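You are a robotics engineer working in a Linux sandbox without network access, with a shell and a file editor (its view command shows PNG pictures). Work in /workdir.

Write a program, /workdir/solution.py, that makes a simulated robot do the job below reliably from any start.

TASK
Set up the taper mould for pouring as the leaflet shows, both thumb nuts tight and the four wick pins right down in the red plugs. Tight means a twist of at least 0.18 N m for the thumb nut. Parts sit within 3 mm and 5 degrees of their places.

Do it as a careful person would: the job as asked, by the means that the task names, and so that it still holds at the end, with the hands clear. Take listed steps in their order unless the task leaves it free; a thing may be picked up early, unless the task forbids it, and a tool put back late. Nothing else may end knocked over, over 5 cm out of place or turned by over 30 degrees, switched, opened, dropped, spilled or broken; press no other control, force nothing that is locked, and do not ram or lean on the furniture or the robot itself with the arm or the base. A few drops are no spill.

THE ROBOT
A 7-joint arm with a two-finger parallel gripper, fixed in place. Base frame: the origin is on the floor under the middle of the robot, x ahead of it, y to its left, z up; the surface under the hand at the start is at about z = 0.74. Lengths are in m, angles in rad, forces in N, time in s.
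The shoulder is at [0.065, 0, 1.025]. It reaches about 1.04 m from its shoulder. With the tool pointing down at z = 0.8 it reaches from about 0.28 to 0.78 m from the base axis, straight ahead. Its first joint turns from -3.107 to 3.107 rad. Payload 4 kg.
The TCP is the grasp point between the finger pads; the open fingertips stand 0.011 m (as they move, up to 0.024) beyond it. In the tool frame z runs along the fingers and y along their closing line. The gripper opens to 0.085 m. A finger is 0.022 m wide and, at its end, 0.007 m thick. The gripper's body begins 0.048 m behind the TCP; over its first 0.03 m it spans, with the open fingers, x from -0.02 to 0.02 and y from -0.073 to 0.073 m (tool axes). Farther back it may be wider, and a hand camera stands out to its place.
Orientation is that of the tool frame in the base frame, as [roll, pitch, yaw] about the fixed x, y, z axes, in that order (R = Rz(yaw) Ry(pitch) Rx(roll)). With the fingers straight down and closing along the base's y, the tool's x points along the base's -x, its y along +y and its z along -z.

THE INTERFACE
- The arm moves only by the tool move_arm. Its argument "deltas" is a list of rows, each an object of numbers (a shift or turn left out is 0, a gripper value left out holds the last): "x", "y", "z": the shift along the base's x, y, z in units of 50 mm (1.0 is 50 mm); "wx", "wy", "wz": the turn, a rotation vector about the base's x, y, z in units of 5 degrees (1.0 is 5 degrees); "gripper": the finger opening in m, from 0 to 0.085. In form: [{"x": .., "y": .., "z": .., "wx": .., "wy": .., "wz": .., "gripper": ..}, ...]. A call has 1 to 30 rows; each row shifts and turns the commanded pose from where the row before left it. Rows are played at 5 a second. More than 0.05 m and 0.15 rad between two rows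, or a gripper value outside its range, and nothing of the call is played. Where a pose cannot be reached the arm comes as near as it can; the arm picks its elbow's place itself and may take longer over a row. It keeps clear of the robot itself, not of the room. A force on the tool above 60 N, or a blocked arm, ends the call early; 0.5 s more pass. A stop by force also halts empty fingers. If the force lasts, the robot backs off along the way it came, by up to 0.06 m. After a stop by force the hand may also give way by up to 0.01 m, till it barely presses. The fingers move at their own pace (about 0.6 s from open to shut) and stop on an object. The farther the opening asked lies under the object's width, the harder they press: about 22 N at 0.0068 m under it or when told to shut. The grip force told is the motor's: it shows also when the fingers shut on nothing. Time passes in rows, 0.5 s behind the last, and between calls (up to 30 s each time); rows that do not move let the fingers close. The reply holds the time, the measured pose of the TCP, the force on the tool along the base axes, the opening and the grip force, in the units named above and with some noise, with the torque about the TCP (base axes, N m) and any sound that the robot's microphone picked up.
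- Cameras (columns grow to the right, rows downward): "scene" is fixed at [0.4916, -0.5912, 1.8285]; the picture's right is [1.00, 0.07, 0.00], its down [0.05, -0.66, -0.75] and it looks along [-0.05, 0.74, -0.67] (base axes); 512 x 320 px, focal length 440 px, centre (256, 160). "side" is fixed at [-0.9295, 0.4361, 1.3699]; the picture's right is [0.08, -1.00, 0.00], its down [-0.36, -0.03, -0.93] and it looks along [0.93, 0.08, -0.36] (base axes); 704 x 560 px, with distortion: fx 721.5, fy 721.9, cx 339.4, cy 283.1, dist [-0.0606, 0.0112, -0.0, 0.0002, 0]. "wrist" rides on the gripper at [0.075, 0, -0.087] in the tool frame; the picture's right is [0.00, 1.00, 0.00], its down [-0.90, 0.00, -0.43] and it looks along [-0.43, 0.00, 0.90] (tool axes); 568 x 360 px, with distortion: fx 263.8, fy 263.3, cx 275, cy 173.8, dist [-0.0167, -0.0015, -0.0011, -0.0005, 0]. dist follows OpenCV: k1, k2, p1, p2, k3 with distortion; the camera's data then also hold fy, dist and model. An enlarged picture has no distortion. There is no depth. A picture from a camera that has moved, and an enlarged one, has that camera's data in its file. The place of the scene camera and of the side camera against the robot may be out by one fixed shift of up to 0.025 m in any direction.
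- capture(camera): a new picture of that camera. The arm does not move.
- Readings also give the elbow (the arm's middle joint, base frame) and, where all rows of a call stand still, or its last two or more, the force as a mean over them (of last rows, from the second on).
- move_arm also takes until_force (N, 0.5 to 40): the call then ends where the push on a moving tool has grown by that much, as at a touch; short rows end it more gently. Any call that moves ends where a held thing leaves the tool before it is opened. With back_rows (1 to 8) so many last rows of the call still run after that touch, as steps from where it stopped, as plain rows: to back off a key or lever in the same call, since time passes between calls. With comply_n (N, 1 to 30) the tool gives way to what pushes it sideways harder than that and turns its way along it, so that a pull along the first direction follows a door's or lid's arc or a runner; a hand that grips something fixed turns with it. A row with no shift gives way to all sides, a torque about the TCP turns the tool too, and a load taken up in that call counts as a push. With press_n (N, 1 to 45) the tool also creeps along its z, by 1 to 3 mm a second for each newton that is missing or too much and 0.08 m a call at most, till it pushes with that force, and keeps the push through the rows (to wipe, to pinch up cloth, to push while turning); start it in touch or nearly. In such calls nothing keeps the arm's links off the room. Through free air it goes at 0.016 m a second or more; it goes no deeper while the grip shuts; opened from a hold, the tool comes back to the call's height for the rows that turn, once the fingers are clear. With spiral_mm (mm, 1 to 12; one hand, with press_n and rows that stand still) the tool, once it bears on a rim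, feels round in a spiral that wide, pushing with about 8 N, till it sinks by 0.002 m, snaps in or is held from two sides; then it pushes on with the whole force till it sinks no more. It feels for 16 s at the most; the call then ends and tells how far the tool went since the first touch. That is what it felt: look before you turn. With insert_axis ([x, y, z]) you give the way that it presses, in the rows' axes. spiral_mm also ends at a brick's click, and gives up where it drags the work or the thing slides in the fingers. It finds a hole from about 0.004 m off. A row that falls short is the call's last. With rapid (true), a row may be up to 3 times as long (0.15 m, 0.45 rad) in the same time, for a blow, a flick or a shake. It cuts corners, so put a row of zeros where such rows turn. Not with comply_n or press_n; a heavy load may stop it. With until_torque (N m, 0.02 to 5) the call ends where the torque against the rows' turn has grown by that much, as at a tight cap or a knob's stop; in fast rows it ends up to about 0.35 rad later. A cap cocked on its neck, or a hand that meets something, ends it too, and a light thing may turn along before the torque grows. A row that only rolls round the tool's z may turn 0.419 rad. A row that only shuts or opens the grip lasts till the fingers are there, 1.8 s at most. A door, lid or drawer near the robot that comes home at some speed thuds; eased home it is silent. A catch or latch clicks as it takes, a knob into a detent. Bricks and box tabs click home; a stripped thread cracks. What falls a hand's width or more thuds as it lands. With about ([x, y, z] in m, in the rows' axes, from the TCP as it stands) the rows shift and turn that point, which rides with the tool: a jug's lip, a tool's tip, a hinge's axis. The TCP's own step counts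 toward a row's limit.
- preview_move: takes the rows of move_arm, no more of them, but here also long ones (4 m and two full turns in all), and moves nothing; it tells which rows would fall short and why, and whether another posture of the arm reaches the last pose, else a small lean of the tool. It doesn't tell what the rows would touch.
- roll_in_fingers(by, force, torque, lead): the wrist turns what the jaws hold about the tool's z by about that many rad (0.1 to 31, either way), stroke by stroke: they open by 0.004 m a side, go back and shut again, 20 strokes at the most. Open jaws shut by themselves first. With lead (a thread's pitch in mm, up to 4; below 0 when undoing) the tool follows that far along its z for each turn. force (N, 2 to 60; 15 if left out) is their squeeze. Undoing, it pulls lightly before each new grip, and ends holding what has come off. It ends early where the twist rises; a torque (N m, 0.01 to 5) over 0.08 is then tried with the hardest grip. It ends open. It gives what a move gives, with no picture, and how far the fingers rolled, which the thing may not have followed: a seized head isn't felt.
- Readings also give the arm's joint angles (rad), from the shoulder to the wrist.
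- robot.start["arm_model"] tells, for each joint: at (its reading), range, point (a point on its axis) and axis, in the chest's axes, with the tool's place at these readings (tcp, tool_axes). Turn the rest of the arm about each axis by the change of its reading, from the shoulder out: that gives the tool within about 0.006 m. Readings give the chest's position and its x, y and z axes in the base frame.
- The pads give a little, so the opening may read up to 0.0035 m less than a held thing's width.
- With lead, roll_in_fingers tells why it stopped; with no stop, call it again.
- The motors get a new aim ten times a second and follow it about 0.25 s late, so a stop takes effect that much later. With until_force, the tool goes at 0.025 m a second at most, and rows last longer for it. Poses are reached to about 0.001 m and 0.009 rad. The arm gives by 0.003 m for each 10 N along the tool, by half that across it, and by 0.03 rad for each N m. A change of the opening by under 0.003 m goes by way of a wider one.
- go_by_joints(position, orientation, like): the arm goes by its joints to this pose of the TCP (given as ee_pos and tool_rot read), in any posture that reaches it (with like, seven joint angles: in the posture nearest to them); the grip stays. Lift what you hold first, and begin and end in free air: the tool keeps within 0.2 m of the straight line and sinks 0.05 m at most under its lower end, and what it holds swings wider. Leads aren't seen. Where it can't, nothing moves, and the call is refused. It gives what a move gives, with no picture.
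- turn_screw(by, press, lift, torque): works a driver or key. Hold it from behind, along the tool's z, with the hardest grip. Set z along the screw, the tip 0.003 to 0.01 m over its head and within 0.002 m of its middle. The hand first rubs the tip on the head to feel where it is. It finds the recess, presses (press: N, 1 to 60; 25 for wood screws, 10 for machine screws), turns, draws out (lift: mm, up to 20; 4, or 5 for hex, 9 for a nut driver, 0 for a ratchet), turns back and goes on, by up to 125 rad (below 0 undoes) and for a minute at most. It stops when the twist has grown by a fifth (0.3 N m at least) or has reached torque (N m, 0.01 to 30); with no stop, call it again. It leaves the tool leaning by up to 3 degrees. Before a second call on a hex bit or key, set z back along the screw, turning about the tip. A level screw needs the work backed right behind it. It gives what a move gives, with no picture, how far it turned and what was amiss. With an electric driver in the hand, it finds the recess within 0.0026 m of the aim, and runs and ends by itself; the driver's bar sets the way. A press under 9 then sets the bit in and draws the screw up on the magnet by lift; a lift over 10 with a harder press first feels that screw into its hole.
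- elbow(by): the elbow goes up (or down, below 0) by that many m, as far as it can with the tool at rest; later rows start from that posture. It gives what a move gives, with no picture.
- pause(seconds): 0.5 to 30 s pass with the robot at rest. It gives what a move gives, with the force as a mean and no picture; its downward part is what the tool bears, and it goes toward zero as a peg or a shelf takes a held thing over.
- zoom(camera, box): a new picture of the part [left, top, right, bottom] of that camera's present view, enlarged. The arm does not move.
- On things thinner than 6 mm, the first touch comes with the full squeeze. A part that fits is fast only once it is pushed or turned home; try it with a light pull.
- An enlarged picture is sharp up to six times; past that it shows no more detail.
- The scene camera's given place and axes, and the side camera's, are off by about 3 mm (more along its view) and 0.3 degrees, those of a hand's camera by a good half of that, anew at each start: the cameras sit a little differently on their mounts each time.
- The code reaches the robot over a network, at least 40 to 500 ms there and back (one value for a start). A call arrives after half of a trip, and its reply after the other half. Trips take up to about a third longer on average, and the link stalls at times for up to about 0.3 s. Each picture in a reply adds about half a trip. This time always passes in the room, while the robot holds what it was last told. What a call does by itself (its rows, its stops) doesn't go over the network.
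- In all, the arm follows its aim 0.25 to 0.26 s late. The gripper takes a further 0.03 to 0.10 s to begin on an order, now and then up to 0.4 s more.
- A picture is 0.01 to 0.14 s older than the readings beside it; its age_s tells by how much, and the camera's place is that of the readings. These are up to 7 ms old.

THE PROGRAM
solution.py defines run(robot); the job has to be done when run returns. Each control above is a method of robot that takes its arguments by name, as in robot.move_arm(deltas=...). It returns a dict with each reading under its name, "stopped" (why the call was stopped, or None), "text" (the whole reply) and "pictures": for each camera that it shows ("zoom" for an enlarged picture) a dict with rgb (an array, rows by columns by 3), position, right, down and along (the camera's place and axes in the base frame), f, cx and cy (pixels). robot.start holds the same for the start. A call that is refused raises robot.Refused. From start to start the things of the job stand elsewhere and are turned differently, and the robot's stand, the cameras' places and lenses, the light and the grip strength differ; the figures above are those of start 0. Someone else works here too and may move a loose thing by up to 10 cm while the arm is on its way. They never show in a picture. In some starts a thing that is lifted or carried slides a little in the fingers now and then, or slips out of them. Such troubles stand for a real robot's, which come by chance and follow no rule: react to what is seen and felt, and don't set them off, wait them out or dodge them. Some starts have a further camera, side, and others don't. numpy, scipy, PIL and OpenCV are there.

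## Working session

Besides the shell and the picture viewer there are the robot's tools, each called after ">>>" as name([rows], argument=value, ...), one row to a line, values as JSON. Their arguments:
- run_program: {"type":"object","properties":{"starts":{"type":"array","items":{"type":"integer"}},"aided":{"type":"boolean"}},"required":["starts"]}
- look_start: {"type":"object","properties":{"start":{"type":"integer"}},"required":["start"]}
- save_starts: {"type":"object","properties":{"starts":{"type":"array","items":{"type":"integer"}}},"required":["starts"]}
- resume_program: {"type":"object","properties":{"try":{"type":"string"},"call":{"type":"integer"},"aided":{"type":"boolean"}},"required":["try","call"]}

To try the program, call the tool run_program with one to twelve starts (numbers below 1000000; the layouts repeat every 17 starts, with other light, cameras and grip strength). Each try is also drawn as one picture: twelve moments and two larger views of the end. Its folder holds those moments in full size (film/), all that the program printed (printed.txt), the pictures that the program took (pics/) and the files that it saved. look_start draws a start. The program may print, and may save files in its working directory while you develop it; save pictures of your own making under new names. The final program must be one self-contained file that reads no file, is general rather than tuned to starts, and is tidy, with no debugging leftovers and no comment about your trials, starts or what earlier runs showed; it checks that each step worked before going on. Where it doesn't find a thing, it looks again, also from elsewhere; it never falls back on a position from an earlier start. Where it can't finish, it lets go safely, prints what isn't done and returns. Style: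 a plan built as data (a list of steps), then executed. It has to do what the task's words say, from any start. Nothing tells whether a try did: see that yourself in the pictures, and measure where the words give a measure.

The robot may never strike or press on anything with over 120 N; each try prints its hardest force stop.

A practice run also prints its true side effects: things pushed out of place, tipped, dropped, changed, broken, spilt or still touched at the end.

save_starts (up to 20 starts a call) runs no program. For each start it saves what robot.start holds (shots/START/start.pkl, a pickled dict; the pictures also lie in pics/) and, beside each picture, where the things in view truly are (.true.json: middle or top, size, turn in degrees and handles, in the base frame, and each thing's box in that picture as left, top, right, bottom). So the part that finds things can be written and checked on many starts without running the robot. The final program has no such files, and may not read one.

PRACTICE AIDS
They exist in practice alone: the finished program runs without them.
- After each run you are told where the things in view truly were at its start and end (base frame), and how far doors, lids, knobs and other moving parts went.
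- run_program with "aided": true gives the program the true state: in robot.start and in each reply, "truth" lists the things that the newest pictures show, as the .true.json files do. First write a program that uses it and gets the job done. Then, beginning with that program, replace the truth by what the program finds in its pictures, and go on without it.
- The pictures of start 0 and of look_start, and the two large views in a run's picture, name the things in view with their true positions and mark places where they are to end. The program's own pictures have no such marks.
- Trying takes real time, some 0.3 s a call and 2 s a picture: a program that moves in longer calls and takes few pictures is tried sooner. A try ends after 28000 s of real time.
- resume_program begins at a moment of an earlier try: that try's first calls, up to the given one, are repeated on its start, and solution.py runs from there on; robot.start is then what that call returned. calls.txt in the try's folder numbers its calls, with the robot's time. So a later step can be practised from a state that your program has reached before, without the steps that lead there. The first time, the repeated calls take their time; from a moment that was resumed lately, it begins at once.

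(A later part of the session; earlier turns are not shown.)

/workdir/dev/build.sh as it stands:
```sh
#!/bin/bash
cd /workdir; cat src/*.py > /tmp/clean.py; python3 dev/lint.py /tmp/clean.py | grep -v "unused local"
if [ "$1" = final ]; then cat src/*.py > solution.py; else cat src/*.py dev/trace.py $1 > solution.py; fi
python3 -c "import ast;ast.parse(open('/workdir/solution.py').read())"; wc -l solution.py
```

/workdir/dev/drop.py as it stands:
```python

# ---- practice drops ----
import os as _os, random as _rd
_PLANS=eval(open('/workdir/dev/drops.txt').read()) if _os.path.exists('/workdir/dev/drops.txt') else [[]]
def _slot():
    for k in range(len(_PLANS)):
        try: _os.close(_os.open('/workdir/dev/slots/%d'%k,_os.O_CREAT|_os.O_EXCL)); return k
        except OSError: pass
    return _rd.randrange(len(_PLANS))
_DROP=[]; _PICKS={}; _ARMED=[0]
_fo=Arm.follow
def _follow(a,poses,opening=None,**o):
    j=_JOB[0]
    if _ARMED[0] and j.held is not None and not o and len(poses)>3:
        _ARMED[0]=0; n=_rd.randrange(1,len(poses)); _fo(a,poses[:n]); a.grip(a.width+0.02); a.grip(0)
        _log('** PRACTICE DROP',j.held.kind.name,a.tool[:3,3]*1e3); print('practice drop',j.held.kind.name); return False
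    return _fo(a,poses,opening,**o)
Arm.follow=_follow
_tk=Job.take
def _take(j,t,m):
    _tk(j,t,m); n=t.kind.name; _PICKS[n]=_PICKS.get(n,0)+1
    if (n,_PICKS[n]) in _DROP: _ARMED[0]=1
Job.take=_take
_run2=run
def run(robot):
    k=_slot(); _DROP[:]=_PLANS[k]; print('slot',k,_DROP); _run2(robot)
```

```bash
cd /workdir; rm -f dev/slots/*; dev/build.sh dev/drop.py; rm -rf /tmp/src_028; cp -r src /tmp/src_028
```

```text
2208 solution.py
```

>>> run_program(starts=[152,153,154,155,156,157,158,159,160,161,162,163], aided=true)

```text
start 152: the program ran to its end; ended at 1811 s after 655 calls; force stops 0; side effects: none; picture: runs/028_start152/film.png
truly, at the start (base frame, m): mould base middle [0.476, 0.126, 0.817], turned -2.0 degrees; tip plug middle [0.434, 0.527, 0.752], turned -38.0 degrees; tip plug middle [0.37, 0.406, 0.752], turned 28.0 degrees; tip plug middle [0.509, 0.215, 0.752], turned -65.0 degrees; tip plug middle [0.406, 0.211, 0.752], turned -58.0 degrees; mould tube middle [0.362, 0.304, 0.785], turned 154.0 degrees; mould tube middle [0.342, 0.486, 0.785], turned -75.0 degrees; mould tube middle [0.467, 0.458, 0.785], turned -109.0 degrees; mould tube middle [0.727, 0.402, 0.785], turned 136.0 degrees; pouring head middle [0.638, 0.395, 0.752], turned -88.0 degrees; pin guide middle [0.652, -0.203, 0.756], turned -93.0 degrees; wick pin middle [0.562, -0.071, 0.812], turned -92.0 degrees; wick pin middle [0.56, -0.121, 0.812], turned -92.0 degrees; wick pin middle [0.557, -0.169, 0.812], turned -92.0 degrees; wick pin middle [0.555, -0.22, 0.812], turned -92.0 degrees; thumb nut middle [0.577, -0.006, 0.747], turned 154.0 degrees
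truly, at the end (base frame, m): mould base middle [0.475, 0.126, 0.817], turned -2.0 degrees; tip plug middle [0.499, 0.126, 0.764], turned -70.0 degrees; tip plug middle [0.452, 0.127, 0.764], turned -20.0 degrees; tip plug middle [0.406, 0.129, 0.764], turned -19.0 degrees; tip plug middle [0.544, 0.124, 0.764], turned -105.0 degrees; mould tube middle [0.406, 0.129, 0.811], turned 102.0 degrees; mould tube middle [0.452, 0.127, 0.811], turned -109.0 degrees; mould tube middle [0.499, 0.125, 0.811], turned -137.0 degrees; mould tube middle [0.544, 0.124, 0.811], turned 119.0 degrees; pouring head middle [0.476, 0.127, 0.862], turned 178.0 degrees; pin guide middle [0.475, 0.127, 0.878], turned -2.0 degrees; wick pin middle [0.452, 0.128, 0.832], turned -82.0 degrees; wick pin middle [0.544, 0.125, 0.832], turned -66.0 degrees; wick pin middle [0.406, 0.129, 0.832], turned -48.0 degrees; wick pin middle [0.498, 0.126, 0.832], turned -47.0 degrees; thumb nut middle [0.361, 0.13, 0.889], turned 62.0 degrees
slot 4 [('plug', 4)]
practice drop plug
plug 4 in its socket: the plug has left the fingers
thumb nut 1 on its stud: the nut has left the fingers
calls 655 real 3046 cpu 42

start 153: the program ran to its end; ended at 2781 s after 1106 calls; force stops 0; side effects: none; picture: runs/028_start153/film.png
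truly, at the start (base frame, m): mould base middle [0.357, 0.356, 0.817], turned -153.0 degrees; tip plug middle [0.01, 0.647, 0.752], turned 180.0 degrees; tip plug middle [0.129, 0.548, 0.752], turned -19.0 degrees; tip plug middle [0.306, 0.462, 0.752], turned 130.0 degrees; tip plug middle [0.144, 0.383, 0.752], turned 47.0 degrees; mould tube middle [0.105, 0.61, 0.785], turned 169.0 degrees; mould tube middle [0.273, 0.605, 0.795], turned -19.0 degrees; mould tube middle [0.013, 0.492, 0.785], turned 99.0 degrees; mould tube middle [0.354, 0.572, 0.785], turned -52.0 degrees; pouring head middle [0.266, 0.803, 0.752], turned 116.0 degrees; pin guide middle [0.7, 0.291, 0.756], turned -45.0 degrees; wick pin middle [0.605, 0.262, 0.812], turned -48.0 degrees; wick pin middle [0.638, 0.225, 0.812], turned -48.0 degrees; wick pin middle [0.669, 0.188, 0.812], turned -48.0 degrees; wick pin middle [0.703, 0.151, 0.812], turned -48.0 degrees; thumb nut middle [0.541, 0.347, 0.747], turned 99.0 degrees
truly, at the end (base frame, m): mould base middle [0.357, 0.356, 0.817], turned -153.0 degrees; tip plug middle [0.419, 0.387, 0.764], turned 166.0 degrees; tip plug middle [0.296, 0.325, 0.764], turned -16.0 degrees; tip plug middle [0.337, 0.346, 0.764], turned 139.0 degrees; tip plug middle [0.378, 0.367, 0.764], turned 41.0 degrees; mould tube middle [0.296, 0.325, 0.811], turned 146.0 degrees; mould tube middle [0.377, 0.367, 0.811], turned -43.0 degrees; mould tube middle [0.419, 0.387, 0.811], turned 35.0 degrees; mould tube middle [0.337, 0.345, 0.811], turned -50.0 degrees; pouring head middle [0.357, 0.357, 0.862], turned 27.0 degrees; pin guide middle [0.356, 0.357, 0.878], turned 27.0 degrees; wick pin middle [0.336, 0.346, 0.832], turned -35.0 degrees;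 wick pin middle [0.295, 0.325, 0.832], turned -29.0 degrees; wick pin middle [0.377, 0.367, 0.832], turned -19.0 degrees; wick pin middle [0.417, 0.39, 0.841], turned -91.0 degrees; thumb nut middle [0.46, 0.408, 0.888], turned -75.0 degrees
slot 2 [('pin', 1)]
practice drop pin
wick pin 1 through the guide: the pin has left the fingers
wick pin 4 through the guide: the pin does not sit as it should
wick pin 4 right down in its plug: the pin is not right down
wick pin 4 right down in its plug: the pin is not right down
wick pin 4 right down in its plug: the pin is not right down
wick pin 4 right down in its plug: the pin is not right down
wick pin 4 right down in its plug: the pin is not right down
wick pin 4 right down in its plug: the pin is not right down
wick pin 4 right down in its plug: the pin is not right down
wick pin 4 right down in its plug: the pin is not right down
wick pin 4 right down in its plug: the pin is not right down
wick pin 4 right down in its plug: the pin is not right down
wick pin 4 right down in its plug: the pin is not right down
wick pin 4 right down in its plug: the pin is not right down
wick pin 4 right down in its plug: the pin is not right down
wick pin 4 right down in its plug: the pin is not right down
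wick pin 4 right down in its plug: the pin is not right down
wick pin 4 right down in its plug: the pin is not right down
wick pin 4 right down in its plug: the pin is not right down
Stopping: too much has gone wrong
Not done: wick pin 4 right down in its plug
Not done: the whole mould looked over
calls 1106 real 4357 cpu 80

start 154: the program ran to its end; ended at 1862 s after 698 calls; force stops 0; side effects: none; picture: runs/028_start154/film.png
truly, at the start (base frame, m): mould base middle [0.495, 0.015, 0.817], turned 180.0 degrees; tip plug middle [0.465, 0.445, 0.752], turned -38.0 degrees; tip plug middle [0.542, 0.44, 0.752], turned -108.0 degrees; tip plug middle [0.521, 0.257, 0.752], turned -74.0 degrees; tip plug middle [0.406, 0.255, 0.752], turned 139.0 degrees; mould tube middle [0.609, 0.505, 0.785], turned -147.0 degrees; mould tube middle [0.474, 0.141, 0.785], turned -114.0 degrees; mould tube middle [0.643, 0.119, 0.785], turned -77.0 degrees; mould tube middle [0.649, 0.564, 0.785], turned 7.0 degrees; pouring head middle [0.768, 0.486, 0.752], turned 116.0 degrees; pin guide middle [0.693, -0.192, 0.756], turned -88.0 degrees; wick pin middle [0.592, -0.102, 0.812], turned -85.0 degrees; wick pin middle [0.596, -0.152, 0.812], turned -85.0 degrees; wick pin middle [0.598, -0.201, 0.812], turned -85.0 degrees; wick pin middle [0.602, -0.251, 0.812], turned -85.0 degrees; thumb nut middle [0.451, -0.118, 0.747], turned -122.0 degrees
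truly, at the end (base frame, m): mould base middle [0.495, 0.015, 0.817], turned 180.0 degrees; tip plug middle [0.519, 0.016, 0.764], turned -64.0 degrees; tip plug middle [0.426, 0.016, 0.764], turned -68.0 degrees; tip plug middle [0.564, 0.016, 0.764], turned -37.0 degrees; tip plug middle [0.472, 0.016, 0.764], turned 135.0 degrees; mould tube middle [0.427, 0.017, 0.811], turned 165.0 degrees; mould tube middle [0.518, 0.016, 0.811], turned -139.0 degrees; mould tube middle [0.472, 0.016, 0.811], turned -107.0 degrees; mould tube middle [0.564, 0.016, 0.811], turned -45.0 degrees; pouring head middle [0.495, 0.016, 0.862], turned 0.0 degrees; pin guide middle [0.495, 0.016, 0.878], turned 0.0 degrees; wick pin middle [0.519, 0.016, 0.832], turned -60.0 degrees; wick pin middle [0.472, 0.016, 0.832], turned -83.0 degrees; wick pin middle [0.564, 0.016, 0.832], turned -62.0 degrees; wick pin middle [0.426, 0.016, 0.832], turned -46.0 degrees; thumb nut middle [0.38, 0.016, 0.889], turned -148.0 degrees
slot 8 [('nut', 2)]
practice drop nut
thumb nut 2 on its stud: the nut has left the fingers
calls 698 real 3101 cpu 43

start 155: the program ran to its end; ended at 982 s after 504 calls; force stops 0; side effects: tm tube0 on the floor; picture: runs/028_start155/film.png
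truly, at the start (base frame, m): mould base middle [0.571, 0.151, 0.817], turned -104.0 degrees; tip plug middle [0.418, 0.489, 0.752], turned 166.0 degrees; tip plug middle [0.371, 0.435, 0.752], turned 149.0 degrees; tip plug middle [0.434, 0.359, 0.752], turned -54.0 degrees; tip plug middle [0.342, 0.234, 0.752], turned -37.0 degrees; mould tube middle [0.335, 0.374, 0.785], turned 28.0 degrees; mould tube middle [0.557, 0.34, 0.795], turned -83.0 degrees; mould tube middle [0.631, 0.48, 0.785], turned -124.0 degrees; mould tube middle [0.452, 0.125, 0.785], turned -14.0 degrees; pouring head middle [0.592, 0.6, 0.752], turned 175.0 degrees; pin guide middle [0.647, -0.152, 0.756], turned -90.0 degrees; wick pin middle [0.544, -0.066, 0.812], turned -83.0 degrees; wick pin middle [0.55, -0.116, 0.812], turned -83.0 degrees; wick pin middle [0.554, -0.165, 0.812], turned -83.0 degrees; wick pin middle [0.56, -0.214, 0.812], turned -83.0 degrees; thumb nut middle [0.479, -0.019, 0.747], turned -98.0 degrees
truly, at the end (base frame, m): mould base middle [0.571, 0.151, 0.817], turned -104.0 degrees; tip plug middle [0.576, 0.174, 0.764], turned -179.0 degrees; tip plug middle [0.587, 0.219, 0.764], turned -83.0 degrees; tip plug middle [0.554, 0.084, 0.764], turned -70.0 degrees; tip plug middle [0.565, 0.129, 0.764], turned -25.0 degrees; mould tube middle [0.118, 0.447, 0.013], turned -106.0 degrees; mould tube middle [0.576, 0.173, 0.811], turned -89.0 degrees; mould tube middle [0.554, 0.084, 0.811], turned -109.0 degrees; mould tube middle [0.565, 0.129, 0.811], turned -5.0 degrees; pouring head middle [0.592, 0.6, 0.752], turned 175.0 degrees; pin guide middle [0.647, -0.152, 0.756], turned -90.0 degrees; wick pin middle [0.544, -0.066, 0.812], turned -83.0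 degrees; wick pin middle [0.55, -0.116, 0.812], turned -83.0 degrees; wick pin middle [0.554, -0.165, 0.812], turned -83.0 degrees; wick pin middle [0.56, -0.214, 0.812], turned -83.0 degrees; thumb nut middle [0.479, -0.019, 0.747], turned -98.0 degrees
slot 3 [('plug', 2)]
practice drop plug
plug 2 in its socket: the plug has left the fingers
tube 3 on its plug: the tube has left the fingers
Stopping: no further tube is to be seen
Not done: tube 4 on its plug
Not done: pouring head on the tubes
Not done: pin guide on the head
Not done: thumb nut 1 on its stud
Not done: thumb nut 1 run down
Not done: thumb nut 2 on its stud
Not done: thumb nut 2 snug
Not done: thumb nut 1 snug
Not done: thumb nut 2 tight
Not done: thumb nut 1 tight
Not done: thumb nut 2 still tight
Not done: wick pin 1 through the guide
Not done: wick pin 1 right down in its plug
Not done: wick pin 2 through the guide
Not done: wick pin 2 right down in its plug
Not done: wick pin 3 through the guide
Not done: wick pin 3 right down in its plug
Not done: wick pin 4 through the guide
Not done: wick pin 4 right down in its plug
Not done: the whole mould looked over
calls 504 real 1252 cpu 61

start 156: the program ran to its end; ended at 3507 s after 1171 calls; force stops 0; side effects: none; picture: runs/028_start156/film.png
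truly, at the start (base frame, m): mould base middle [0.427, 0.026, 0.817], turned -172.0 degrees; tip plug middle [0.551, 0.556, 0.752], turned -168.0 degrees; tip plug middle [0.475, 0.398, 0.752], turned -141.0 degrees; tip plug middle [0.495, 0.318, 0.752], turned -91.0 degrees; tip plug middle [0.514, 0.166, 0.752], turned -65.0 degrees; mould tube middle [0.445, 0.14, 0.785], turned -109.0 degrees; mould tube middle [0.604, 0.574, 0.785], turned -20.0 degrees; mould tube middle [0.41, 0.351, 0.785], turned 37.0 degrees; mould tube middle [0.639, 0.009, 0.785], turned 91.0 degrees; pouring head middle [0.624, 0.382, 0.752], turned -93.0 degrees; pin guide middle [0.632, -0.174, 0.756], turned -83.0 degrees; wick pin middle [0.532, -0.139, 0.812], turned -91.0 degrees; wick pin middle [0.531, -0.189, 0.812], turned -91.0 degrees; wick pin middle [0.528, -0.237, 0.812], turned -91.0 degrees; wick pin middle [0.527, -0.287, 0.812], turned -91.0 degrees; thumb nut middle [0.493, -0.07, 0.747], turned -79.0 degrees
truly, at the end (base frame, m): mould base middle [0.427, 0.025, 0.817], turned -172.0 degrees; tip plug middle [0.495, 0.034, 0.764], turned 127.0 degrees; tip plug middle [0.45, 0.028, 0.764], turned 135.0 degrees; tip plug middle [0.358, 0.016, 0.764], turned -131.0 degrees; tip plug middle [0.404, 0.022, 0.764], turned -88.0 degrees; mould tube middle [0.45, 0.029, 0.811], turned -100.0 degrees; mould tube middle [0.495, 0.034, 0.811], turned -73.0 degrees; mould tube middle [0.358, 0.016, 0.811], turned -68.0 degrees; mould tube middle [0.404, 0.021, 0.811], turned 113.0 degrees; pouring head middle [0.427, 0.025, 0.864], turned -172.0 degrees; pin guide middle [0.428, 0.025, 0.88], turned 8.0 degrees; wick pin middle [0.532, -0.139, 0.812], turned -91.0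 degrees; wick pin middle [0.531, -0.189, 0.812], turned -91.0 degrees; wick pin middle [0.528, -0.237, 0.812], turned -91.0 degrees; wick pin middle [0.527, -0.287, 0.812], turned -91.0 degrees; thumb nut middle [0.313, 0.01, 0.894], turned -19.0 degrees
slot 7 [('nut', 1)]
practice drop nut
thumb nut 1 on its stud: the nut has left the fingers
thumb nut 1 snug: the nut is not right down
thumb nut 1 snug: the nut is not right down
thumb nut 1 snug: the nut is not right down
thumb nut 1 snug: the nut is not right down
thumb nut 1 snug: the nut is not right down
thumb nut 1 snug: the nut is not right down
thumb nut 1 snug: the nut is not right down
thumb nut 1 snug: the nut is not right down
thumb nut 1 snug: the nut is not right down
thumb nut 1 snug: the nut is not right down
thumb nut 1 snug: the nut is not right down
thumb nut 1 snug: the nut is not right down
thumb nut 1 snug: the nut is not right down
thumb nut 1 snug: the nut is not right down
thumb nut 1 snug: the nut is not right down
thumb nut 1 snug: the nut is not right down
thumb nut 1 snug: the nut is not right down
thumb nut 1 snug: the nut is not right down
Stopping: too much has gone wrong
Not done: thumb nut 1 snug
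Not done: thumb nut 2 tight
Not done: thumb nut 1 tight
Not done: thumb nut 2 still tight
Not done: wick pin 1 through the guide
Not done: wick pin 1 right down in its plug
Not done: wick pin 2 through the guide
Not done: wick pin 2 right down in its plug
Not done: wick pin 3 through the guide
Not done: wick pin 3 right down in its plug
Not done: wick pin 4 through the guide
Not done: wick pin 4 right down in its plug
Not done: the whole mould looked over
calls 1171 real 4337 cpu 53

start 157: the program ran to its end; ended at 1915 s after 699 calls; force stops 0; side effects: none; picture: runs/028_start157/film.png
truly, at the start (base frame, m): mould base middle [0.407, 0.377, 0.817], turned 45.0 degrees; tip plug middle [0.096, 0.661, 0.752], turned 165.0 degrees; tip plug middle [0.097, 0.488, 0.752], turned -137.0 degrees; tip plug middle [0.182, 0.446, 0.752], turned 121.0 degrees; tip plug middle [0.235, 0.511, 0.752], turned 109.0 degrees; mould tube middle [0.335, 0.566, 0.785], turned 119.0 degrees; mould tube middle [0.384, 0.487, 0.785], turned -136.0 degrees; mould tube middle [0.131, 0.83, 0.785], turned -108.0 degrees; mould tube middle [0.237, 0.598, 0.785], turned 24.0 degrees; pouring head middle [0.288, 0.741, 0.752], turned -42.0 degrees; pin guide middle [0.711, 0.351, 0.756], turned -45.0 degrees; wick pin middle [0.565, 0.37, 0.812], turned -45.0 degrees; wick pin middle [0.6, 0.335, 0.812], turned -45.0 degrees; wick pin middle [0.633, 0.299, 0.812], turned -45.0 degrees; wick pin middle [0.669, 0.264, 0.812], turned -45.0 degrees; thumb nut middle [0.45, 0.26, 0.747], turned 18.0 degrees
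truly, at the end (base frame, m): mould base middle [0.407, 0.377, 0.817], turned 45.0 degrees; tip plug middle [0.391, 0.36, 0.764], turned 127.0 degrees; tip plug middle [0.456, 0.425, 0.764], turned -127.0 degrees; tip plug middle [0.424, 0.393, 0.764], turned 120.0 degrees; tip plug middle [0.358, 0.328, 0.764], turned 155.0 degrees; mould tube middle [0.424, 0.393, 0.811], turned 99.0 degrees; mould tube middle [0.358, 0.328, 0.811], turned -156.0 degrees; mould tube middle [0.455, 0.425, 0.811], turned -118.0 degrees; mould tube middle [0.39, 0.36, 0.811], turned -10.0 degrees; pouring head middle [0.407, 0.377, 0.862], turned 45.0 degrees; pin guide middle [0.407, 0.377, 0.878], turned 45.0 degrees; wick pin middle [0.456, 0.426, 0.832], turned 71.0 degrees; wick pin middle [0.424, 0.393, 0.832], turned -2.0 degrees; wick pin middle [0.358, 0.328, 0.832], turned -17.0 degrees; wick pin middle [0.391, 0.361, 0.832], turned -1.0 degrees; thumb nut middle [0.326, 0.296, 0.889], turned -36.0 degrees
slot 0 [('pin', 4)]
pin guide on the head: the fingers did not close on the guide
practice drop pin
wick pin 4 through the guide: the pin has left the fingers
calls 699 real 3526 cpu 46

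start 158: the program ran to its end; ended at 1731 s after 671 calls; force stops 0; side effects: none; picture: runs/028_start158/film.png
truly, at the start (base frame, m): mould base middle [0.492, 0.159, 0.817], turned 25.0 degrees; tip plug middle [0.578, 0.549, 0.752], turned -8.0 degrees; tip plug middle [0.399, 0.386, 0.752], turned -100.0 degrees; tip plug middle [0.463, 0.429, 0.752], turned -110.0 degrees; tip plug middle [0.479, 0.347, 0.752], turned -8.0 degrees; mould tube middle [0.343, 0.404, 0.785], turned 53.0 degrees; mould tube middle [0.437, 0.548, 0.785], turned 124.0 degrees; mould tube middle [0.556, 0.488, 0.795], turned 68.0 degrees; mould tube middle [0.609, 0.431, 0.775], turned 29.0 degrees; pouring head middle [0.638, 0.445, 0.752], turned -88.0 degrees; pin guide middle [0.651, -0.155, 0.756], turned -90.0 degrees; wick pin middle [0.565, -0.059, 0.812], turned -96.0 degrees; wick pin middle [0.56, -0.109, 0.812], turned -96.0 degrees; wick pin middle [0.553, -0.157, 0.812], turned -96.0 degrees; wick pin middle [0.548, -0.207, 0.812], turned -96.0 degrees; thumb nut middle [0.349, 0.016, 0.747], turned -93.0 degrees
truly, at the end (base frame, m): mould base middle [0.492, 0.159, 0.817], turned 25.0 degrees; tip plug middle [0.554, 0.188, 0.764], turned 57.0 degrees; tip plug middle [0.471, 0.149, 0.764], turned -86.0 degrees; tip plug middle [0.43, 0.129, 0.764], turned -167.0 degrees; tip plug middle [0.513, 0.168, 0.764], turned -28.0 degrees; mould tube middle [0.429, 0.13, 0.811], turned 40.0 degrees; mould tube middle [0.471, 0.149, 0.811], turned 112.0 degrees; mould tube middle [0.513, 0.169, 0.811], turned 57.0 degrees; mould tube middle [0.553, 0.188, 0.811], turned -80.0 degrees; pouring head middle [0.492, 0.159, 0.862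], turned -155.0 degrees; pin guide middle [0.492, 0.159, 0.878], turned 25.0 degrees; wick pin middle [0.513, 0.169, 0.832], turned -46.0 degrees; wick pin middle [0.43, 0.13, 0.832], turned -37.0 degrees; wick pin middle [0.472, 0.149, 0.832], turned -55.0 degrees; wick pin middle [0.555, 0.188, 0.832], turned -2.0 degrees; thumb nut middle [0.596, 0.208, 0.888], turned -136.0 degrees
slot 11 [('nut', 2)]
practice drop nut
thumb nut 2 on its stud: the nut has left the fingers
calls 671 real 3003 cpu 48

start 159: the program ran to its end; ended at 1634 s after 636 calls; force stops 0; side effects: none; picture: runs/028_start159/film.png
truly, at the start (base frame, m): mould base middle [0.478, -0.075, 0.817], turned 14.0 degrees; tip plug middle [0.51, 0.46, 0.752], turned 57.0 degrees; tip plug middle [0.337, 0.279, 0.752], turned -122.0 degrees; tip plug middle [0.581, 0.129, 0.752], turned -147.0 degrees; tip plug middle [0.525, 0.053, 0.752], turned -164.0 degrees; mould tube middle [0.764, 0.303, 0.785], turned 77.0 degrees; mould tube middle [0.345, 0.4, 0.785], turned -29.0 degrees; mould tube middle [0.477, 0.332, 0.785], turned 56.0 degrees; mould tube middle [0.437, 0.092, 0.785], turned -162.0 degrees; pouring head middle [0.641, 0.264, 0.752], turned -90.0 degrees; pin guide middle [0.646, -0.321, 0.756], turned -91.0 degrees; wick pin middle [0.558, -0.209, 0.812], turned -91.0 degrees; wick pin middle [0.557, -0.259, 0.812], turned -91.0 degrees; wick pin middle [0.553, -0.308, 0.812], turned -91.0 degrees; wick pin middle [0.552, -0.358, 0.812], turned -91.0 degrees; thumb nut middle [0.467, -0.254, 0.747], turned -89.0 degrees
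truly, at the end (base frame, m): mould base middle [0.478, -0.075, 0.817], turned 14.0 degrees; tip plug middle [0.5, -0.069, 0.764], turned -2.0 degrees; tip plug middle [0.411, -0.092, 0.764], turned -153.0 degrees; tip plug middle [0.545, -0.057, 0.764], turned -151.0 degrees; tip plug middle [0.456, -0.081, 0.764], turned -177.0 degrees; mould tube middle [0.545, -0.057, 0.811], turned -66.0 degrees; mould tube middle [0.5, -0.069, 0.811], turned -94.0 degrees; mould tube middle [0.411, -0.092, 0.811], turned -12.0 degrees; mould tube middle [0.455, -0.081, 0.811], turned 176.0 degrees; pouring head middle [0.478, -0.074, 0.862], turned -166.0 degrees; pin guide middle [0.478, -0.074, 0.878], turned 14.0 degrees; wick pin middle [0.545, -0.057, 0.832], turned -54.0 degrees; wick pin middle [0.501, -0.069, 0.832], turned -61.0 degrees; wick pin middle [0.456, -0.08, 0.832], turned -34.0 degrees; wick pin middle [0.411, -0.091, 0.832], turned -33.0 degrees; thumb nut middle [0.367, -0.103, 0.889], turned -81.0 degrees
slot 6 [('tube', 4)]
practice drop tube
tube 4 on its plug: the tube has left the fingers
calls 636 real 2912 cpu 40

start 160: the program ran to its end; ended at 1517 s after 568 calls; force stops 0; side effects: tm tube holder was pushed out of place; picture: runs/028_start160/film.png
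truly, at the start (base frame, m): mould base middle [0.487, 0.417, 0.817], turned -45.0 degrees; tip plug middle [0.074, 0.575, 0.752], turned 14.0 degrees; tip plug middle [0.13, 0.381, 0.752], turned -60.0 degrees; tip plug middle [0.238, 0.351, 0.752], turned -52.0 degrees; tip plug middle [0.283, 0.277, 0.752], turned -123.0 degrees; mould tube middle [0.376, 0.402, 0.785], turned -52.0 degrees; mould tube middle [0.299, 0.339, 0.785], turned 12.0 degrees; mould tube middle [0.425, 0.314, 0.785], turned -72.0 degrees; mould tube middle [0.284, 0.461, 0.785], turned -81.0 degrees; pouring head middle [0.338, 0.765, 0.752], turned 92.0 degrees; pin guide middle [0.737, 0.242, 0.756], turned -46.0 degrees; wick pin middle [0.605, 0.245, 0.812], turned -43.0 degrees; wick pin middle [0.641, 0.211, 0.812], turned -43.0 degrees; wick pin middle [0.675, 0.176, 0.812], turned -43.0 degrees; wick pin middle [0.712, 0.142, 0.812], turned -43.0 degrees; thumb nut middle [0.479, 0.261, 0.747], turned -57.0 degrees
truly, at the end (base frame, m): mould base middle [0.487, 0.417, 0.817], turned -45.0 degrees; tip plug middle [0.536, 0.368, 0.764], turned -68.0 degrees; tip plug middle [0.503, 0.401, 0.764], turned -70.0 degrees; tip plug middle [0.438, 0.465, 0.764], turned 6.0 degrees; tip plug middle [0.47, 0.433, 0.764], turned -75.0 degrees; mould tube middle [0.536, 0.369, 0.811], turned -105.0 degrees; mould tube middle [0.47, 0.433, 0.811], turned 40.0 degrees; mould tube middle [0.502, 0.401, 0.811], turned -70.0 degrees; mould tube middle [0.438, 0.465, 0.811], turned -27.0 degrees; pouring head middle [0.486, 0.417, 0.862], turned -45.0 degrees; pin guide middle [0.487, 0.417, 0.878], turned -45.0 degrees; wick pin middle [0.504, 0.401, 0.832], turned -13.0 degrees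; wick pin middle [0.438, 0.465, 0.832], turned -12.0 degrees; wick pin middle [0.536, 0.369, 0.832], turned 0.0 degrees; wick pin middle [0.471, 0.433, 0.832], turned -17.0 degrees; thumb nut middle [0.405, 0.498, 0.888], turned -78.0 degrees
slot 10 [('head', 1)]
practice drop head
pouring head on the tubes: the head has left the fingers
calls 568 real 2823 cpu 38

start 161: the program ran to its end; ended at 2069 s after 788 calls; force stops 0; side effects: none; picture: runs/028_start161/film.png
truly, at the start (base frame, m): mould base middle [0.446, 0.046, 0.817], turned -174.0 degrees; tip plug middle [0.355, 0.333, 0.752], turned -92.0 degrees; tip plug middle [0.415, 0.231, 0.752], turned -64.0 degrees; tip plug middle [0.471, 0.274, 0.752], turned 81.0 degrees; tip plug middle [0.383, 0.159, 0.752], turned 58.0 degrees; mould tube middle [0.471, 0.151, 0.785], turned -97.0 degrees; mould tube middle [0.728, 0.245, 0.785], turned 72.0 degrees; mould tube middle [0.572, 0.243, 0.795], turned -79.0 degrees; mould tube middle [0.413, 0.282, 0.785], turned -78.0 degrees; pouring head middle [0.633, 0.296, 0.752], turned -89.0 degrees; pin guide middle [0.637, -0.327, 0.756], turned -90.0 degrees; wick pin middle [0.545, -0.113, 0.812], turned -90.0 degrees; wick pin middle [0.545, -0.163, 0.812], turned -90.0 degrees; wick pin middle [0.543, -0.212, 0.812], turned -90.0 degrees; wick pin middle [0.542, -0.262, 0.812], turned -90.0 degrees; thumb nut middle [0.373, -0.172, 0.747], turned 26.0 degrees
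truly, at the end (base frame, m): mould base middle [0.446, 0.046, 0.817], turned -174.0 degrees; tip plug middle [0.377, 0.039, 0.764], turned -55.0 degrees; tip plug middle [0.514, 0.053, 0.764], turned 57.0 degrees; tip plug middle [0.468, 0.049, 0.764], turned 97.0 degrees; tip plug middle [0.423, 0.044, 0.764], turned 36.0 degrees; mould tube middle [0.377, 0.04, 0.811], turned -120.0 degrees; mould tube middle [0.514, 0.053, 0.811], turned -84.0 degrees; mould tube middle [0.422, 0.044, 0.811], turned -111.0 degrees; mould tube middle [0.468, 0.048, 0.811], turned -123.0 degrees; pouring head middle [0.446, 0.047, 0.862], turned -174.0 degrees; pin guide middle [0.445, 0.047, 0.878], turned 6.0 degrees; wick pin middle [0.515, 0.054, 0.832], turned -39.0 degrees; wick pin middle [0.422, 0.045, 0.832], turned -47.0 degrees; wick pin middle [0.377, 0.04, 0.832], turned -23.0 degrees; wick pin middle [0.468, 0.049, 0.832], turned -43.0 degrees; thumb nut middle [0.56, 0.058, 0.888], turned -141.0 degrees
slot 1 [('pin', 2)]
practice drop pin
wick pin 2 through the guide: the pin has left the fingers
calls 788 real 3545 cpu 106

start 162: the program ran to its end; ended at 1870 s after 725 calls; force stops 0; side effects: none; picture: runs/028_start162/film.png
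truly, at the start (base frame, m): mould base middle [0.379, 0.314, 0.817], turned 7.0 degrees; tip plug middle [0.046, 0.643, 0.752], turned 152.0 degrees; tip plug middle [0.1, 0.541, 0.752], turned 110.0 degrees; tip plug middle [0.213, 0.554, 0.752], turned -139.0 degrees; tip plug middle [0.227, 0.418, 0.752], turned 10.0 degrees; mould tube middle [0.473, 0.507, 0.785], turned 138.0 degrees; mould tube middle [0.266, 0.754, 0.785], turned -26.0 degrees; mould tube middle [0.347, 0.491, 0.785], turned 133.0 degrees; mould tube middle [0.258, 0.461, 0.785], turned 138.0 degrees; pouring head middle [0.365, 0.744, 0.752], turned -136.0 degrees; pin guide middle [0.711, 0.28, 0.756], turned -45.0 degrees; wick pin middle [0.574, 0.285, 0.812], turned -44.0 degrees; wick pin middle [0.61, 0.25, 0.812], turned -44.0 degrees; wick pin middle [0.644, 0.215, 0.812], turned -44.0 degrees; wick pin middle [0.68, 0.181, 0.812], turned -44.0 degrees; thumb nut middle [0.467, 0.183, 0.747], turned -73.0 degrees
truly, at the end (base frame, m): mould base middle [0.379, 0.314, 0.817], turned 7.0 degrees; tip plug middle [0.402, 0.317, 0.764], turned 114.0 degrees; tip plug middle [0.31, 0.305, 0.764], turned 78.0 degrees; tip plug middle [0.356, 0.311, 0.764], turned -155.0 degrees; tip plug middle [0.448, 0.322, 0.764], turned 35.0 degrees; mould tube middle [0.356, 0.311, 0.811], turned 151.0 degrees; mould tube middle [0.447, 0.322, 0.811], turned -63.0 degrees; mould tube middle [0.402, 0.317, 0.811], turned 134.0 degrees; mould tube middle [0.31, 0.305, 0.811], turned 104.0 degrees; pouring head middle [0.379, 0.314, 0.862], turned -173.0 degrees; pin guide middle [0.379, 0.315, 0.878], turned 7.0 degrees; wick pin middle [0.402, 0.317, 0.832], turned -43.0 degrees; wick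 pin middle [0.356, 0.312, 0.832], turned -72.0 degrees; wick pin middle [0.447, 0.323, 0.832], turned -41.0 degrees; wick pin middle [0.31, 0.306, 0.832], turned -40.0 degrees; thumb nut middle [0.493, 0.328, 0.888], turned 78.0 degrees
slot 9 [('guide', 1)]
plug 1 in its socket: the plug is not as it was seen
practice drop guide
pin guide on the head: the guide has left the fingers
thumb nut 2 on its stud: the nut has left the fingers
calls 725 real 3207 cpu 45

start 163: the program ran to its end; ended at 1807 s after 652 calls; force stops 0; side effects: none; picture: runs/028_start163/film.png
truly, at the start (base frame, m): mould base middle [0.45, -0.158, 0.817], turned -178.0 degrees; tip plug middle [0.473, 0.348, 0.752], turned 154.0 degrees; tip plug middle [0.495, 0.283, 0.752], turned -8.0 degrees; tip plug middle [0.427, 0.157, 0.752], turned -81.0 degrees; tip plug middle [0.438, 0.033, 0.752], turned -155.0 degrees; mould tube middle [0.53, 0.033, 0.785], turned -40.0 degrees; mould tube middle [0.349, -0.017, 0.785], turned 69.0 degrees; mould tube middle [0.623, 0.005, 0.785], turned -101.0 degrees; mould tube middle [0.709, 0.225, 0.785], turned -4.0 degrees; pouring head middle [0.627, 0.242, 0.752], turned -92.0 degrees; pin guide middle [0.651, -0.39, 0.756], turned -92.0 degrees; wick pin middle [0.539, -0.279, 0.812], turned -83.0 degrees; wick pin middle [0.545, -0.329, 0.812], turned -83.0 degrees; wick pin middle [0.549, -0.377, 0.812], turned -83.0 degrees; wick pin middle [0.554, -0.427, 0.812], turned -83.0 degrees; thumb nut middle [0.428, -0.293, 0.747], turned -75.0 degrees
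truly, at the end (base frame, m): mould base middle [0.45, -0.158, 0.817], turned -178.0 degrees; tip plug middle [0.381, -0.16, 0.764], turned 93.0 degrees; tip plug middle [0.427, -0.158, 0.764], turned -55.0 degrees; tip plug middle [0.519, -0.155, 0.764], turned -117.0 degrees; tip plug middle [0.473, -0.157, 0.764], turned -169.0 degrees; mould tube middle [0.472, -0.157, 0.811], turned -64.0 degrees; mould tube middle [0.519, -0.154, 0.811], turned 82.0 degrees; mould tube middle [0.38, -0.16, 0.811], turned -148.0 degrees; mould tube middle [0.427, -0.158, 0.811], turned -45.0 degrees; pouring head middle [0.45, -0.157, 0.862], turned -178.0 degrees; pin guide middle [0.45, -0.157, 0.878], turned 2.0 degrees; wick pin middle [0.473, -0.157, 0.832], turned -44.0 degrees; wick pin middle [0.427, -0.158, 0.832], turned -54.0 degrees; wick pin middle [0.381, -0.16, 0.832], turned -64.0 degrees; wick pin middle [0.519, -0.155, 0.832], turned -60.0 degrees; thumb nut middle [0.335, -0.162, 0.889], turned -92.0 degrees
slot 5 [('tube', 2)]
practice drop tube
tube 2 on its plug: the tube has left the fingers
thumb nut 2 on its stud: the nut is not as it was seen
calls 652 real 3106 cpu 43
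```

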